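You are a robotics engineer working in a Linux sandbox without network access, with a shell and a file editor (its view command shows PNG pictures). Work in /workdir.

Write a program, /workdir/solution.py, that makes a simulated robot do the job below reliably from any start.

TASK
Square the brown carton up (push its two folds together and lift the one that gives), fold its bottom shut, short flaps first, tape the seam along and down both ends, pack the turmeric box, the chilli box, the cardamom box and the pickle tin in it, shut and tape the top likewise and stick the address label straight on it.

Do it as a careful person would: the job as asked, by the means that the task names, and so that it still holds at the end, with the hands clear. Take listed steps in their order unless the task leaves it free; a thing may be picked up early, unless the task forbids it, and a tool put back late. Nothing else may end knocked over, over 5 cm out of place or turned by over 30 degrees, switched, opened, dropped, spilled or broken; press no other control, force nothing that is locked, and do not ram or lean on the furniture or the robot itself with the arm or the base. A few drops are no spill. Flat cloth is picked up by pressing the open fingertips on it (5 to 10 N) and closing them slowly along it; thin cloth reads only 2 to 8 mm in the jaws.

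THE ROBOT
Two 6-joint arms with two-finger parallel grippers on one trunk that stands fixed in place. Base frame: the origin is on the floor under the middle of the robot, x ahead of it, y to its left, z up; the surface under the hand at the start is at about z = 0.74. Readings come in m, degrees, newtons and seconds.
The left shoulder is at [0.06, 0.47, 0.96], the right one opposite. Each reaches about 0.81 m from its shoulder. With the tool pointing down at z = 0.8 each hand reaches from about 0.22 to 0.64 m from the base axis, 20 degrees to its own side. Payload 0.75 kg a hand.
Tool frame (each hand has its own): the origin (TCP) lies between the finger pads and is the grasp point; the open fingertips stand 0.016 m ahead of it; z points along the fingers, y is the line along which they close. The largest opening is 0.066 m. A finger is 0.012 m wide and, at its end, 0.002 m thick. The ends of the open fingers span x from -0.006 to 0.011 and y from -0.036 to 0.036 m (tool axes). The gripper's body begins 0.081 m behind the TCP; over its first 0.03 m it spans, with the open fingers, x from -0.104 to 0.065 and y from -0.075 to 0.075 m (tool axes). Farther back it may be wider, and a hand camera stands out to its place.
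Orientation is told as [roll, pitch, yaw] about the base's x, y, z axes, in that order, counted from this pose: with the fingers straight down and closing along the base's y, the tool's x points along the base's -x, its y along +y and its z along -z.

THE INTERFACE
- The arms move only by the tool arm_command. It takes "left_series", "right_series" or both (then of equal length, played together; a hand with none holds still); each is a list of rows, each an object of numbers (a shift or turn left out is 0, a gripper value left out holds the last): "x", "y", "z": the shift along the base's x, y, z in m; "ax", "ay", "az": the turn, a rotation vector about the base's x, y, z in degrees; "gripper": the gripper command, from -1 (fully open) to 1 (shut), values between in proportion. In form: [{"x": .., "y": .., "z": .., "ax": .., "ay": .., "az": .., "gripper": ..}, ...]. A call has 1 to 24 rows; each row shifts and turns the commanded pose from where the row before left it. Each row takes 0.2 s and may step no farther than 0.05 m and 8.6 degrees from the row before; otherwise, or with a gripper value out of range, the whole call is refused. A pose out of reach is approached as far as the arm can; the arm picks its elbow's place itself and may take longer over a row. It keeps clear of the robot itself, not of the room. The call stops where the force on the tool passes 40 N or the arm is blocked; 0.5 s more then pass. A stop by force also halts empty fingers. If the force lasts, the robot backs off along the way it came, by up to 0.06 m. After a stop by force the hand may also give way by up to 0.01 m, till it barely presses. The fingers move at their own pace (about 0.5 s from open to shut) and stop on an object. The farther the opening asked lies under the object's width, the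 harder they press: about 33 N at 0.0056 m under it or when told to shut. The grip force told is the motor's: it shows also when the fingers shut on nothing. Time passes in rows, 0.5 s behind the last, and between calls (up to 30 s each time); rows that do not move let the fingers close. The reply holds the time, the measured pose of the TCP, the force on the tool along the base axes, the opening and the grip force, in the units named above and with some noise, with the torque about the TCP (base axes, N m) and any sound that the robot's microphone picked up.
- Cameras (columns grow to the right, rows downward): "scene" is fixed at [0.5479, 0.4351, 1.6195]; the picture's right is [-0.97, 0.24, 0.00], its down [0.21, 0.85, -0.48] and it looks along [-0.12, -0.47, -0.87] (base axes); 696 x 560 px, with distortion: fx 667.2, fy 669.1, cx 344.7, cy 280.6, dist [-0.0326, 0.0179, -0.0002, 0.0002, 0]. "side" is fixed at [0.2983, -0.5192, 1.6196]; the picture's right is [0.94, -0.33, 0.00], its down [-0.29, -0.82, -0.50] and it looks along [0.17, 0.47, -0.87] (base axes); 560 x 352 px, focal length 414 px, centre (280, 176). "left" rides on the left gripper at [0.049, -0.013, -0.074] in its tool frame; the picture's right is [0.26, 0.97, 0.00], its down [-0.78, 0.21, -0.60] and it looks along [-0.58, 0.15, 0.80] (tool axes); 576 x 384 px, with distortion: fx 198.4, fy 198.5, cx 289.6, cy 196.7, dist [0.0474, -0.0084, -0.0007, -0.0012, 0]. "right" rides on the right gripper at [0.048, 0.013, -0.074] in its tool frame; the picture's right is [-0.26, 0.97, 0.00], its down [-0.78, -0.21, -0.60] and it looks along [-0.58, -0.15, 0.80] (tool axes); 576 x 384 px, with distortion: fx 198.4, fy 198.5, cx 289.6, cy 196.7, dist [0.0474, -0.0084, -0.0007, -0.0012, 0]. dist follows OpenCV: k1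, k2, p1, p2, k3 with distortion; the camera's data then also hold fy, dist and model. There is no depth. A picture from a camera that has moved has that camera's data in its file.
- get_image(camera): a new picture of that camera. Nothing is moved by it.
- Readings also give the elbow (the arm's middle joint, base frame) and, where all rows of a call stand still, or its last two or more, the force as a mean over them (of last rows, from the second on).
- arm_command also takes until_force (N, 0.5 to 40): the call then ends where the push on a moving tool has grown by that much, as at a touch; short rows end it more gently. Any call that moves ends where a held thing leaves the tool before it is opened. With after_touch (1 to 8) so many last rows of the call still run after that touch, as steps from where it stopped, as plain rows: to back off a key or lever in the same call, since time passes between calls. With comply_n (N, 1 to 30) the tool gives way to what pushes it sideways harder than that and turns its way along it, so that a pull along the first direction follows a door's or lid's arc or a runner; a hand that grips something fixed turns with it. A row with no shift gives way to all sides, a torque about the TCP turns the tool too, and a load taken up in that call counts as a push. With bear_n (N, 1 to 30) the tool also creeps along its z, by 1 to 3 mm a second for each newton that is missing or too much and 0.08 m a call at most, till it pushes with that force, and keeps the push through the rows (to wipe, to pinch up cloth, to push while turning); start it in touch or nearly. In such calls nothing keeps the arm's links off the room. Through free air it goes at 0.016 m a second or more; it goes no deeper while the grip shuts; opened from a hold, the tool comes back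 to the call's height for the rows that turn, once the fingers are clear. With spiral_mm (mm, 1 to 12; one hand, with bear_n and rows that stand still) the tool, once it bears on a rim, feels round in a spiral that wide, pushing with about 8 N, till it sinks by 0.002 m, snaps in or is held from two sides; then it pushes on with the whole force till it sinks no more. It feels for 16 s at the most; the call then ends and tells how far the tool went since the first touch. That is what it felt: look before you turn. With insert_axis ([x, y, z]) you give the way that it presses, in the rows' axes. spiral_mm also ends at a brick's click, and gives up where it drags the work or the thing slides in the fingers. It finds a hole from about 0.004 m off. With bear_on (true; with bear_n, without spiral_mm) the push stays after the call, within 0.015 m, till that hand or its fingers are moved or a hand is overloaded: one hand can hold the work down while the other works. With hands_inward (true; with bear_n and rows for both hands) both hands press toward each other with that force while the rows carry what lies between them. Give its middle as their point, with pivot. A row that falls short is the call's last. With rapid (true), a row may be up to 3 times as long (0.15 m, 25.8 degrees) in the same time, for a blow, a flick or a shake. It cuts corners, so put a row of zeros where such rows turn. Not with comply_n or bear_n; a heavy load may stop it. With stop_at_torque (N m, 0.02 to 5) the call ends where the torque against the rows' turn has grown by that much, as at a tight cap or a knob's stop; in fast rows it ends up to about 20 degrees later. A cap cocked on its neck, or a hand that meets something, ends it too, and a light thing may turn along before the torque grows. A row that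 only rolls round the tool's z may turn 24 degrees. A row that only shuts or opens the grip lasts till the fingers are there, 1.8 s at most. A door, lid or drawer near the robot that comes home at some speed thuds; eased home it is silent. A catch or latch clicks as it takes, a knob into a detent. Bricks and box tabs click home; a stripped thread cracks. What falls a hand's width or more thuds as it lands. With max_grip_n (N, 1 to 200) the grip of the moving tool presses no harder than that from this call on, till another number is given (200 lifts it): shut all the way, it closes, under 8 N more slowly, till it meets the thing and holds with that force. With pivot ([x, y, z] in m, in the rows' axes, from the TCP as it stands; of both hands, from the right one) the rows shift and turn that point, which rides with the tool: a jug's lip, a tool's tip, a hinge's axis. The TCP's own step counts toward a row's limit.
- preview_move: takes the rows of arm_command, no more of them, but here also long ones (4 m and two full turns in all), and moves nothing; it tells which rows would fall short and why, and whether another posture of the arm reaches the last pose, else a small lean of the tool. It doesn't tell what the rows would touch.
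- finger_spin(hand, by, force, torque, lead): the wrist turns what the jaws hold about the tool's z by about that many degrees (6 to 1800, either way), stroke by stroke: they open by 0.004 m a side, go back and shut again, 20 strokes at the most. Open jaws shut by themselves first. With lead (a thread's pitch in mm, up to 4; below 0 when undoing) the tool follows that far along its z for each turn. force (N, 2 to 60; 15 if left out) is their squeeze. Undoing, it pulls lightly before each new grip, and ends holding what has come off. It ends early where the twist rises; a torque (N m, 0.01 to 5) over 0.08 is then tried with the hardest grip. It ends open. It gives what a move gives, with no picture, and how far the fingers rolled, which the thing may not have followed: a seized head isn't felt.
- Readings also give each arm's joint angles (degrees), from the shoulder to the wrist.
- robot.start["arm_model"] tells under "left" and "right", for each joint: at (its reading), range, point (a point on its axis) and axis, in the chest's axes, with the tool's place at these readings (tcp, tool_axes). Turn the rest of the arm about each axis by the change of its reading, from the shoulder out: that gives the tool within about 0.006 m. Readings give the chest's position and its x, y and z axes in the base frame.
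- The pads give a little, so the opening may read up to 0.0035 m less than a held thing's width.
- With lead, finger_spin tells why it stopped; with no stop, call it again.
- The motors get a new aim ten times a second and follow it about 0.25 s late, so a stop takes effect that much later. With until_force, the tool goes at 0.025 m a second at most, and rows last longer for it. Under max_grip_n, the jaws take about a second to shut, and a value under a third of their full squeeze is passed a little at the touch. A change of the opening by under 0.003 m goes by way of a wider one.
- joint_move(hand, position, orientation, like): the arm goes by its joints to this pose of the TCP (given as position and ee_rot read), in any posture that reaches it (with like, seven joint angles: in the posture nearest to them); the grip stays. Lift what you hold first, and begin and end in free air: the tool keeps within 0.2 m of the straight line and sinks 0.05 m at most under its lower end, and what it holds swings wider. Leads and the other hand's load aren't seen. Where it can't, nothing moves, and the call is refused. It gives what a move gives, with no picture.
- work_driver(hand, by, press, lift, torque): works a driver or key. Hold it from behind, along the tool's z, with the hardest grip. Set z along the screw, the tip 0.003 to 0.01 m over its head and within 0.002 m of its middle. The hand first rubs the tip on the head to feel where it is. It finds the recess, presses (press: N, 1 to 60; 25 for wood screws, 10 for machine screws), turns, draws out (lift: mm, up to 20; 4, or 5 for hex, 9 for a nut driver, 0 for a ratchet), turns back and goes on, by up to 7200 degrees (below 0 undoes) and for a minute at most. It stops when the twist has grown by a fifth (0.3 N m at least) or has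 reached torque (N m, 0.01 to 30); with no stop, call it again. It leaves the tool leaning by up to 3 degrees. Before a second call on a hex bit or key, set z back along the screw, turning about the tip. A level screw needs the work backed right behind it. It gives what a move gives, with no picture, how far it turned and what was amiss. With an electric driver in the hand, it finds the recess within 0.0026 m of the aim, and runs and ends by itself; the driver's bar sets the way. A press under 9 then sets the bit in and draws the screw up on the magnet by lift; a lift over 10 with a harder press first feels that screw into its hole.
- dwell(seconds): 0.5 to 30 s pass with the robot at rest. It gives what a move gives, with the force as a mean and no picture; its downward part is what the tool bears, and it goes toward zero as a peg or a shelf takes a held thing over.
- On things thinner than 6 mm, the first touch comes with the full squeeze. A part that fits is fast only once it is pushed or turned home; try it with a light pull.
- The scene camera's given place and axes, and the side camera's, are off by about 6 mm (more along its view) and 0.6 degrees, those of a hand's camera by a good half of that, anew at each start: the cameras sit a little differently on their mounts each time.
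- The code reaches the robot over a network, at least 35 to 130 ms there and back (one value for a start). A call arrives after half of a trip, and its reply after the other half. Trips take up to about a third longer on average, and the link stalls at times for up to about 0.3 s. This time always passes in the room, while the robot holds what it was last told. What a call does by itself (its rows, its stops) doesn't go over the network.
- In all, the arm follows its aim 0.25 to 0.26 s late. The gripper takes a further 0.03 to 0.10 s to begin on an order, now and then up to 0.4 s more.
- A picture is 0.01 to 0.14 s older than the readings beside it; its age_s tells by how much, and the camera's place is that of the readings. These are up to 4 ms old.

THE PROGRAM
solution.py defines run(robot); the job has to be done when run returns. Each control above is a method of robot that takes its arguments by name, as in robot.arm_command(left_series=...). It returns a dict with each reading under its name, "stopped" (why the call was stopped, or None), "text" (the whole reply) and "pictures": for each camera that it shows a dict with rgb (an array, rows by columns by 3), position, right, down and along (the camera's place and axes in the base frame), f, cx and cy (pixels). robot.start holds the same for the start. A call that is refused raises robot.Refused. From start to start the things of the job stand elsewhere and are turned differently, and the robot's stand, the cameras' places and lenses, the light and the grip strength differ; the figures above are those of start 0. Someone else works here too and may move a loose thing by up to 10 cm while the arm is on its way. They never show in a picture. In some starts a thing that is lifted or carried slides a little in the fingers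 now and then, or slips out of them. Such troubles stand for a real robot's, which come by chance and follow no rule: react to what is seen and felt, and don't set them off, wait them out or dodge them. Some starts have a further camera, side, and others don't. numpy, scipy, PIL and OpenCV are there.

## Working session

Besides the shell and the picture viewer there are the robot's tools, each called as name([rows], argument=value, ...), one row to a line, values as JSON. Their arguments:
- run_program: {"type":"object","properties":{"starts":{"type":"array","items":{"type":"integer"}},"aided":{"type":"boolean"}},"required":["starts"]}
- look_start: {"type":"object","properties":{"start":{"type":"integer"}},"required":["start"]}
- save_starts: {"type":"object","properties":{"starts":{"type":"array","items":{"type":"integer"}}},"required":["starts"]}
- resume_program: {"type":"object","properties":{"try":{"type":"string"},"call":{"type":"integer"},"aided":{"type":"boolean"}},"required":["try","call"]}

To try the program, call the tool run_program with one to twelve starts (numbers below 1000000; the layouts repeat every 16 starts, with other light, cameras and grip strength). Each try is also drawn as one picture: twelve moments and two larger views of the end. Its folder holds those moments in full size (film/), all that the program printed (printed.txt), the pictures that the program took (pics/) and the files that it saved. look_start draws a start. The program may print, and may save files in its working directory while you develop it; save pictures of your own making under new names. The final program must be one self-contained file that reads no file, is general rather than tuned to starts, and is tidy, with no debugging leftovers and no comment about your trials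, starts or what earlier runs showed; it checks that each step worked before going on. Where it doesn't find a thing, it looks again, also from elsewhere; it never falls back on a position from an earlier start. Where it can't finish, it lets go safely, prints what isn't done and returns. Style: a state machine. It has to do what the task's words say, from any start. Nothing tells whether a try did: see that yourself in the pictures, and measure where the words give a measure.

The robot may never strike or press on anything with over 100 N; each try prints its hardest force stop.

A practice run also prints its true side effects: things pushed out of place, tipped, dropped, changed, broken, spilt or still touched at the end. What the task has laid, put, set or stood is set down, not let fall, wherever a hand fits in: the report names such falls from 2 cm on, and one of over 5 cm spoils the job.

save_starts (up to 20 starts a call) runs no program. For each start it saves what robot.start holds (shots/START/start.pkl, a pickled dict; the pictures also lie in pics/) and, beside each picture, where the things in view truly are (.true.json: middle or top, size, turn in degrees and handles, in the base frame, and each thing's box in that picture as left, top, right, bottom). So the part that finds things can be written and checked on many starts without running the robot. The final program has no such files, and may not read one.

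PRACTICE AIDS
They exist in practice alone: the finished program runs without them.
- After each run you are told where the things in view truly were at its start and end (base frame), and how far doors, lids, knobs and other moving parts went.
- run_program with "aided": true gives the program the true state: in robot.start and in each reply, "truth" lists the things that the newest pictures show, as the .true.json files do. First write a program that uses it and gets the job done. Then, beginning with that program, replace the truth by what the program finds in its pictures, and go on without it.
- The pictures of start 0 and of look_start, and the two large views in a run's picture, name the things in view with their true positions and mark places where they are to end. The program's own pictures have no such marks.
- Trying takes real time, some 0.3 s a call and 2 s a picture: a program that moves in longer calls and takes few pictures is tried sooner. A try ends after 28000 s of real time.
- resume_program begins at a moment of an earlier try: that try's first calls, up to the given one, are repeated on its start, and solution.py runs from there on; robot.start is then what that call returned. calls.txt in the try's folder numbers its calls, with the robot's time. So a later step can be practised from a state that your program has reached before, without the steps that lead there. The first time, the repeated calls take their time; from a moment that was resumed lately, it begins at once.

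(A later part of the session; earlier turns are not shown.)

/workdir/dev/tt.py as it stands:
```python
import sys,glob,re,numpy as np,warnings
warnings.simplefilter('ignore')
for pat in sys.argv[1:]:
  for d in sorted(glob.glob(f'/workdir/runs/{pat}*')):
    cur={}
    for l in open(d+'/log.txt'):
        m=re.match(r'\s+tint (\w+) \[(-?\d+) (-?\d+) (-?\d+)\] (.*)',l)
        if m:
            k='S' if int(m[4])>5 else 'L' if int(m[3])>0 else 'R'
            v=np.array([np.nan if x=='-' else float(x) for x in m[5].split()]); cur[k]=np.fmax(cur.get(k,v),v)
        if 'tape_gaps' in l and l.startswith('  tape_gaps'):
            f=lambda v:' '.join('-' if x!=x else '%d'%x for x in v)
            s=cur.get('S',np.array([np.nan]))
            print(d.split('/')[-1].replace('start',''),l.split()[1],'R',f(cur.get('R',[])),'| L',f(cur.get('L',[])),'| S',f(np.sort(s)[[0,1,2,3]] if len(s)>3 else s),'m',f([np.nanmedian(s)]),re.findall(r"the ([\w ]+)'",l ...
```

View /workdir/v/a.png

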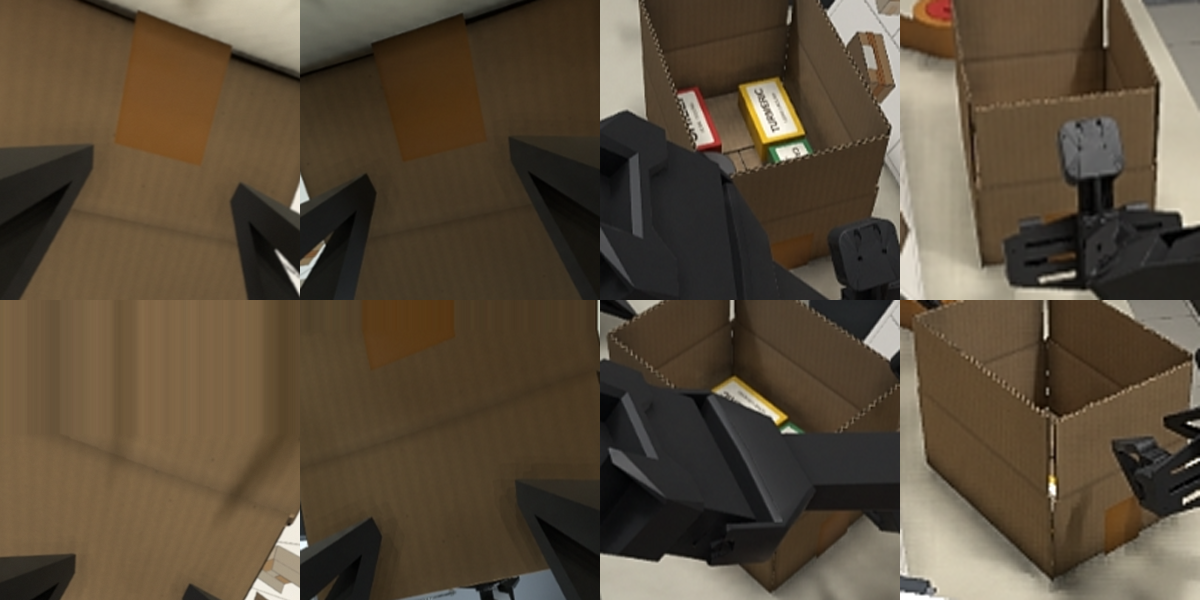

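```bash
cd /workdir; for r in runs/073_*; do echo -n "${r:14} "; grep -m1 "  table" $r/log.txt | sed 's/.*array(\(.*\))\]/\1/' | tr -d '\n'; grep "m .* put_inside" $r/log.txt | tail -16 | awk 'NR%8==2' | sed -E 's/.*\| r//; s/ w[0-9.]+//; s/ T.*//' | tr '\n' ' '; echo; done; grep -A1 -B1 "put_inside" runs/073_start74/log.txt | awk '$2>405 && $2<425' | cut -c1-150; sed -n 419,422p runs/073_start74/calls.txt
```

```text
60 [-1.1,  0.1,  0.2,  2.6,  1.2,  0.1]  (485 -160 764) e(-1 -3 2) F[-4 -3 5] q5=10  (485 -233 764) e(-1 -2 3) F[-5 -4 3] q5=12 
62 [ 0.7,  0. , -0.1, -1.7, -1.1,  1. ]  (487 -165 769) e(1 -4 3) F[-6 -4 8] q5=13  (482 -234 763) e(-3 -2 -1) F[-7 -6 5] q5=15 
63 [ 0.7,  0.3, -0.5, -1.6,  0.6, -2.2]  (486 -160 768) e(1 -2 3) F[-5 -4 5] q5=11  (485 -235 766) e(0 -3 1) F[-5 -4 2] q5=14 
64 [-1.4, -0. ,  0.2,  3.4, -2.5, -3.1]  (489 -154 767) e(2 -1 3) F[-7 -5 7] q5=14  (484 -230 763) e(-1 -2 -1) F[-6 -5 3] q5=17 
65 [ 1.8, -0. ,  0.1, -3.1, -1.8, -3.1]  (488 -157 766) e(-1 -2 3) F[-4 -3 4] q5=13  (486 -232 763) e(-2 -4 0) F[-6 -4 3] q5=16 
66 [-1. , -0.1, -0.1,  3.5, -0.9,  0.2] 
67 [-1.3, -0.1, -0.2,  2.8,  0.3, -1. ]  (485 -166 773) e(6 -4 8) F[-6 -6 13] q5=12  (486 -226 766) e(-2 -6 1) F[-3 -3 4] q5=14 
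70 [ 0.7, -0. ,  0.1, -0.2, -1.3,  1.5]  (482 -158 766) e(-1 -2 2) F[-4 -4 4] q5=13  (480 -231 764) e(-1 0 1) F[-8 -4 7] q5=16 
72 [ 0.6, -0.1, -0.1, -2.9,  1.3,  0.3]  (479 -167 767) e(-1 -4 1) F[-4 -4 5] q5=11  (481 -237 768) e(0 -2 2) F[-2 -3 2] q5=12 
74 [ 0.6,  0.1, -0.4, -1.8,  0.4, -0.8]  (492 -163 772) e(5 -4 6) F[-5 -6 12] q5=11  (505 -229 778) e(10 -8 13) F[-8 -8 15] q5=16 
75 [ 0.9, -0.1, -0.2, -1.2,  1. , -2.3]  (482 -156 771) e(0 1 5) F[-4 -4 7] q5=11  (482 -231 765) e(-3 0 0) F[-5 -4 3] q5=13 
77 [ 0.9, -0.3, -0.1, -2.5, -1.2,  0.2]  (488 -159 770) e(0 0 4) F[-5 -3 8] q5=13  (489 -232 766) e(-2 -2 1) F[-5 -4 3] q5=16 
   m 410 lift_good:1360 | r (420 38 816) e(2 2 1) F[2 0 -6] w44.1 q5=73 T-0.04
   a 412 put_inside:1454 r (484 -238 966) e(0 0 1) [30 8 99 -3 47 -58] 4.1s
  see 416 carton moved 1.6 Carton (451 -211) yaw -1.4 corner 92.3 flaps [1 0 0 1] sup 0.72 n 282 doubt (3 7) cpu 0.7  | true (537 -208 792) y-91.0 t90
   a 418 put_inside:1454 r (485 -235 964) e(-1 2 -1) [30 9 98 -3 47 -57] 3.1s
   m 419 put_inside:1455 | r (483 -237 896) e(-3 0 1) F[1 0 3] w44.1 q5=34 T0.02
   m 421 put_inside:1457 | r (505 -229 778) e(10 -8 13) F[-8 -8 15] w44.7 q5=16 T-0.09
   m 422 put_inside:1464 | r (498 -224 767) e(3 -2 2) F[-2 -3 3] w57.3 q5=16 T-0.06
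   m 423 put_inside:1465 | r (494 -233 969) e(3 1 4) F[1 2 -3] w57.3 q5=47 T0.02
419 623.3 s arm_command
420 624.2 s arm_command
421 628.2 s arm_command
422 629.6 s arm_command
```

```bash
cd /workdir; wc -l src/*; cat /tmp/std.txt; grep -n "^class \|^def \|    def " src/*.py | awk -F: '{print $1":"$2":"$3}' | sed 's/src\///' | tr -s ' ' | cut -c1-90
```

```text
   143 src/10_geometry.py
   408 src/20_arms.py
   302 src/30_things.py
   306 src/40_sight.py
   159 src/50_bench.py
   780 src/60_job.py
   222 src/70_states.py
  2320 total
STOP = lambda j,n,k: (n=='recover' and k>5) or j.body.time>1700 or (n=='tape' and k>5)
10_geometry.py:18:class Trouble(Exception)
10_geometry.py:24:def sin(angle)
10_geometry.py:28:def cos(angle)
10_geometry.py:32:def vec(*values)
10_geometry.py:36:def norm(v)
10_geometry.py:40:def unit(v)
10_geometry.py:44:def heading(angle)
10_geometry.py:48:def bearing(v)
10_geometry.py:52:def wrap(angle, period=360)
10_geometry.py:56:def turn(rotvec)
10_geometry.py:60:def rotvec(matrix)
10_geometry.py:64:def about_y(angle)
10_geometry.py:69:def about_z(angle)
10_geometry.py:74:def tool_axes(along, camera_side)
10_geometry.py:81:def leaning(towards, tilt)
10_geometry.py:86:class Frame(namedtuple("Frame", "place axes"))
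10_geometry.py:87: def at(self, point)
10_geometry.py:90: def carrying(self, other)
10_geometry.py:95:def prism(sides)
10_geometry.py:103:class Box(namedtuple("Box", "middle axes half sides", defaults=(4,)))
10_geometry.py:106: def at(self, local)
10_geometry.py:109: def local(self, points)
10_geometry.py:112: def distance(self, points)
10_geometry.py:119: def hit(self, eye, points, limit=np.inf)
10_geometry.py:126: def outline(self, eye, spacing)
10_geometry.py:139:def clearance(balls, boxes)
20_arms.py:8:class Goal(namedtuple("Goal", "place axes opening push", defaults=(None, None
20_arms.py:11: def shifted(self, shift)
20_arms.py:14: def pushing(self, force)
20_arms.py:18:class Arm
20_arms.py:31: def __init__(self, name)
20_arms.py:41: def hold(self, thing, weight=0.0, balls=())
20_arms.py:45: def chain(self, q)
20_arms.py:54: def pose(self, q)
20_arms.py:58: def postures(self, goal)
20_arms.py:75: def follow(self, q, goal)
20_arms.py:80: def balls(self, q, opening)
20_arms.py:87: def room_along(self, path, boxes, bend=18, fitting=np.any)
20_arms.py:89: def room(q)
20_arms.py:99: def first_possible(self, paths, boxes=())
20_arms.py:104: def clear(q)
20_arms.py:113: def strain(self, q)
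20_arms.py:115: def work(angles)
20_arms.py:121: def goal(self)
20_arms.py:125: def hand(self)
20_arms.py:129: def now(self)
20_arms.py:132: def by(self, shift, opening=None)
20_arms.py:135: def back(self, distance, opening=None)
20_arms.py:138: def settle(self)
20_arms.py:143: def row(self, q, opening, push=NONE)
20_arms.py:160:def hand_balls(opening)
20_arms.py:170:def between(start, end, part)
20_arms.py:176:def completed(goal, before)
20_arms.py:182:def carried(goal, middle, *stages)
20_arms.py:195:def plan_lines(paths, starts, step=0.035)
20_arms.py:226:def plan_swing(arm, postures)
20_arms.py:236:class Body
20_arms.py:240: def __init__(self, robot, obstacles)
20_arms.py:249: def take(self, reply)
20_arms.py:257: def start_afresh(arm)
20_arms.py:261: def play(self, rows, **options)
20_arms.py:274: def move(self, left=None, right=None, step=0.035, may_stop=False, **option
20_arms.py:286: def move_one(self, arm, path, **options)
20_arms.py:289: def retreat(self, arm, *paths)
20_arms.py:293: def correct(self, *arms)
20_arms.py:306: def room(self, arm, q, opening)
20_arms.py:313: def free_way(self, arm, end, opening)
20_arms.py:315: def ways_out(q)
20_arms.py:319: def moved(shift)
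20_arms.py:326: def spare_between(*postures)
20_arms.py:347: def swing(self, arm, end, opening=None)
20_arms.py:358: def swing_both(self, *ends)
20_arms.py:367: def by_joints(self, arm, q)
20_arms.py:375: def choose(self, arm, paths, touching, fitting=np.any)
20_arms.py:393: def approach(self, arm, paths, touching="carton", fitting=np.any)
20_arms.py:403: def rest(self, *arms)
30_things.py:8:class Thing
30_things.py:21: def values(self)
30_things.py:24: def with_values(self, values)
30_things.py:28: def foot(self)
30_things.py:31: def become(self, other)
30_things.py:37: def forms(self)
30_things.py:41: def surroundings(self)
30_things.py:45: def patch(self)
30_things.py:49: def boxes(self)
30_things.py:54:class Flat(Thing)
30_things.py:61: def along(self)
30_things.py:64: def at(self, along, ahead, up)
30_things.py:67: def forms(self)
30_things.py:71: def patch(self)
30_things.py:76: def solids(self)
30_things.py:89:class Tube(Flat)
30_things.py:96: def values(self)
30_things.py:99: def with_values(self, values)
30_things.py:104:class Carton(Thing)
30_things.py:121: def values(self)
30_things.py:125: def spread(self)
30_things.py:128: def with_values(self, values)
30_things.py:132: def rim(self)
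30_things.py:136: def along(self)
30_things.py:140: def across(self)
30_things.py:143: def at(self, along, across, up)
30_things.py:147: def taped(self)
30_things.py:151: def forms(self)
30_things.py:156: def patch(self)
30_things.py:160: def solids(self)
30_things.py:177:class Gun(Thing)
30_things.py:188: def frame(self)
30_things.py:192: def in_jaws(cls, values)
30_things.py:197: def solids(self, frame=None)
30_things.py:201: def boxes(self)
30_things.py:207:class FallenGun(Gun)
30_things.py:215: def frame(self)
30_things.py:219: def forms(self)
30_things.py:222: def patch(self)
30_things.py:226: def solids(self, frame=None)
30_things.py:239:class Good(Thing)
30_things.py:249: def size(self)
30_things.py:253: def round(self)
30_things.py:257: def grip_height(self)
30_things.py:260: def forms(self)
30_things.py:263: def surroundings(self)
30_things.py:267: def solids(self)
30_things.py:273: def balls(self)
30_things.py:278: def turns(self)
30_things.py:282: def grasp(self, hold, lift=0.0, opening=None)
30_things.py:289:class Feeder(Thing)
30_things.py:294: def solids(self)
30_things.py:297: def boxes(self)
40_sight.py:3:def ramp(value, low, high)
40_sight.py:26:class Camera
40_sight.py:30: def __init__(self, name, arm=None)
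40_sight.py:35: def balance(self, views, points)
40_sight.py:50:class View
40_sight.py:53: def __init__(self, camera, picture)
40_sight.py:66: def locate(self)
40_sight.py:75: def project(self, points)
40_sight.py:84: def holds(self, pixels, margin=3)
40_sight.py:87: def shows(self, points)
40_sight.py:90: def colours(self, pixels)
40_sight.py:95: def likeness(self, kind, colours)
40_sight.py:99: def tint_step(self, points, outwards)
40_sight.py:110: def outline(self, solids)
40_sight.py:126: def find_edges(self, solids, reach)
40_sight.py:159: def misfit(self, solids, marks)
40_sight.py:166:class Fit(namedtuple("Fit", "values doubt support count"))
40_sight.py:170: def merit(self)
40_sight.py:174: def sure(self)
40_sight.py:178:def fit(build, start, spread, views, reaches, guess=None)
40_sight.py:186: def misfit(change)
40_sight.py:202:class Eyes
40_sight.py:206: def __init__(self, body)
40_sight.py:212: def look(self, *arms, fixed=True)
40_sight.py:217: def balance(self, views, points)
40_sight.py:221: def grid(self, area, height)
40_sight.py:226: def overlay(views, points, kind)
40_sight.py:238: def find_table(self, things, views)
40_sight.py:248: def guesses(self, thing, views, area, others=())
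40_sight.py:269: def refine(thing, views, reaches=(0.016, 0.008, 0.004))
40_sight.py:273: def search(self, thing, views, area, others=())
40_sight.py:285: def calibrate(self, things, views, reaches)
40_sight.py:289: def placed(values)
50_bench.py:3:class Bench
50_bench.py:19: def __init__(self, robot)
50_bench.py:28: def carton(self)
50_bench.py:32: def goods(self)
50_bench.py:36: def obstacles(self, *but)
50_bench.py:43: def tour(self, stops)
50_bench.py:54: def survey(self)
50_bench.py:76: def search(self, thing, views)
50_bench.py:86: def update(self, name, views)
50_bench.py:92: def recognise(self, name, views)
50_bench.py:100: def see(self, name, *arms, views=None)
50_bench.py:113: def look_round(self)
50_bench.py:121: def reach(self, name, plans, **options)
50_bench.py:132: def reach_one(self, name, arm, plan, **options)
50_bench.py:135: def reach_both(self, plan)
50_bench.py:139: def move_both(self, pairs, **options)
50_bench.py:142: def ways_to_drag(self, name, arm, shift)
50_bench.py:153: def drag(self, name, arm, shift)
60_job.py:3:class GoodsWork(Bench)
60_job.py:9: def way_down(good, hold)
60_job.py:15: def wrist_down(q)
60_job.py:18: def room_at(self, arm, good, hold)
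60_job.py:25: def lift_good(self, arm, turned, hold)
60_job.py:45: def put_down(self, arm, spot)
60_job.py:54: def free_spots(self, good)
60_job.py:65: def grips(self, arm, good)
60_job.py:71: def relocate(self, good, spots)
60_job.py:85: def in_the_way(good, keep_out, margin)
60_job.py:89: def park(self, goods, keep_out)
60_job.py:102: def draw_near(self)
60_job.py:114: def packing_grip(self, good, hold)
60_job.py:120: def hand_over(self, goods, hold)
60_job.py:129: def put_inside(self, along, side)
60_job.py:133: def inside(short, out, lift)
60_job.py:152:class CartonWork(Bench)
60_job.py:156: def work_place(self)
60_job.py:163: def packing_place(self)
60_job.py:167: def holding(self)
60_job.py:173: def at_fold(flat, arm, along, up, tilt, ahead=-0.01)
60_job.py:176: def squaring_way(self, flat, arm, beyond=0.0)
60_job.py:183: def goods_keep_out(self, site)
60_job.py:191: def suits(self, site, margin)
60_job.py:202: def squaring_site(self)
60_job.py:218: def open_flat(self)
60_job.py:223: def span()
60_job.py:239: def at_folds(self, corner, lift, gap=0.0)
60_job.py:246: def bend_square(self, start)
60_job.py:257: def at_end(arm, middle, along, tilt, roll, gap=0.0, slant=0, opening=0.06)
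60_job.py:263: def carry_carton(self, plan, new, firmness=1.5)
60_job.py:273: def tube_grips(self, tube, arm)
60_job.py:281: def stand_up(self, new, way=1)
60_job.py:286: def plan(arm)
60_job.py:297: def shift_carton(self, place)
60_job.py:302: def plan(arm)
60_job.py:315: def push_to_the_left(self)
60_job.py:324: def bring_back(self, place)
60_job.py:331: def fold_short_flaps(self)
60_job.py:335: def arc(arm, angle)
60_job.py:356: def crease_long_flap(self, arm)
60_job.py:360: def grip(side, angle, out=0.06, opening=None)
60_job.py:375: def fold_long_flaps(self)
60_job.py:392: def press_long_flaps(self)
60_job.py:398: def hold_long_flaps(self)
60_job.py:405: def turn_over(self)
60_job.py:409: def plan(arm)
60_job.py:423:class TapeWork(Bench)
60_job.py:432: def wrist_for_gun(q)
60_job.py:435: def gun_grips(self, gun, droop=0.0)
60_job.py:448: def seat_gun(self, gun, slip)
60_job.py:452: def take_gun(self)
60_job.py:470: def put_gun_back(self, droop=0.0)
60_job.py:492: def tip_fallen_gun(self)
60_job.py:496: def plan()
60_job.py:504: def pick_up_fallen_gun(self)
60_job.py:510: def lifting()
60_job.py:517: def laying(short)
60_job.py:539: def see_gun_in_hand(self)
60_job.py:549: def roller(self, along, up, lean, push_along=0.0, push_up=0.0, skew=0)
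60_job.py:557: def roll_up(self, push)
60_job.py:570: def roll_down(self, push, first=0)
60_job.py:572: def way(lean, skew)
60_job.py:580: def hold_beside_seam(self)
60_job.py:591: def tape_right_end(self)
60_job.py:607: def land_roller(self, along)
60_job.py:614: def tape_seam(self, push)
60_job.py:629: def tape_left_end(self, push)
60_job.py:643: def draw_tape(self, push)
60_job.py:654: def look_at_ends(self)
60_job.py:664: def tape_tint(views, start, end, outwards)
60_job.py:670: def tape_gaps(self)
60_job.py:687: def taped_side(self)
60_job.py:691: def tint(side)
60_job.py:701:class LabelWork(Bench)
60_job.py:705: def label_grip(middle, yaw, skew, side, back, up)
60_job.py:710: def label_spot(self, along=0.0)
60_job.py:713: def laying(self, hold)
60_job.py:718: def take_label(self)
60_job.py:721: def plan(hold)
60_job.py:739: def see_label(self, root, yaw, droop, spread)
60_job.py:741: def build(values)
60_job.py:746: def stick_label(self, hold)
60_job.py:750: def dab(along)
70_states.py:3:class Job(GoodsWork, CartonWork, TapeWork, LabelWork)
70_states.py:8: def __init__(self, robot)
70_states.py:16: def find_things(self)
70_states.py:20: def make_room(self)
70_states.py:35: def square_up(self)
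70_states.py:46: def judge_opening(self)
70_states.py:53: def stand(self)
70_states.py:57: def place_carton(self)
70_states.py:66: def shut(self)
70_states.py:77: def tape(self)
70_states.py:89: def fetch_gun(self)
70_states.py:96: def check_tape(self)
70_states.py:106: def turn(self)
70_states.py:111: def check_turn(self)
70_states.py:121: def pack(self)
70_states.py:146: def label(self)
70_states.py:156: def let_go(self, keep=())
70_states.py:183: def recover(self)
70_states.py:205:def run(robot)
```

```bash
cd /workdir; python3 dev/tt.py 073
```

```text
073_60 308 R 28 27 28 29 27 24 | L 2 3 3 6 2 2 | S 0 0 0 0 m 1 ['left end', 'seam']
073_60 407 R 17 23 21 21 21 20 | L 22 26 15 15 15 18 | S 53 62 62 63 m 64 
073_60 742 R 32 34 30 26 26 26 | L 13 11 12 11 12 12 | S 61 61 62 62 m 63 
073_62 275 R 29 29 28 26 24 24 | L 58 61 65 67 66 63 | S 59 60 60 63 m 64 
073_62 727 R 33 31 34 36 34 37 | L 26 24 25 26 28 29 | S 59 59 59 60 m 62 
073_63 227 R 29 27 26 28 32 31 | L 28 29 28 31 30 31 | S 59 60 61 61 m 62 
073_63 571 R 34 33 33 29 30 29 | L 32 31 28 30 34 35 | S 57 59 59 60 m 62 
073_64 272 R 26 26 24 29 31 30 | L 25 23 27 26 27 26 | S 60 60 61 62 m 64 
073_64 614 R 34 35 38 35 35 36 | L 26 25 29 28 31 30 | S 56 58 59 60 m 63 ['left end']
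073_64 715 R 34 38 36 35 34 37 | L 1 1 1 1 9 2 | S 58 59 61 61 m 64 ['left end']
073_64 807 R 35 33 38 38 38 29 | L 22 25 24 25 23 21 | S 58 59 59 62 m 65 
073_65 306 R 26 27 26 28 27 28 | L 5 5 8 9 10 12 | S 51 56 58 62 m 63 
073_65 672 R 30 28 30 32 28 30 | L 11 12 12 14 12 13 | S 48 57 59 61 m 63 
073_67 431 R 15 14 16 16 15 16 | L 55 57 61 63 65 69 | S 56 59 60 60 m 63 
073_70 326 R 18 18 17 17 15 17 | L 13 14 14 11 11 10 | S 55 60 61 61 m 64 
073_70 789 R 28 26 30 36 35 33 | L 13 15 15 13 9 9 | S 36 57 57 59 m 63 
073_72 278 R 30 29 30 28 27 29 | L 26 26 24 24 25 27 | S 45 60 62 62 m 63 
073_72 620 R 38 37 37 35 35 33 | L 26 26 29 26 26 29 | S 56 57 58 60 m 63 
073_74 264 R 26 25 26 23 26 23 | L 57 56 60 63 64 68 | S 55 58 59 59 m 63 
073_75 250 R 21 20 20 18 18 18 | L 15 17 18 16 16 15 | S 56 56 57 59 m 61 
073_75 592 R 32 32 31 30 27 29 | L 29 28 25 28 28 33 | S 56 58 58 59 m 61 
073_77 262 R 25 24 25 23 20 21 | L 9 8 11 10 9 10 | S 49 56 59 61 m 62 
073_77 615 R 33 32 32 30 29 30 | L 28 12 10 10 10 9 | S 35 56 56 57 m 62 
```

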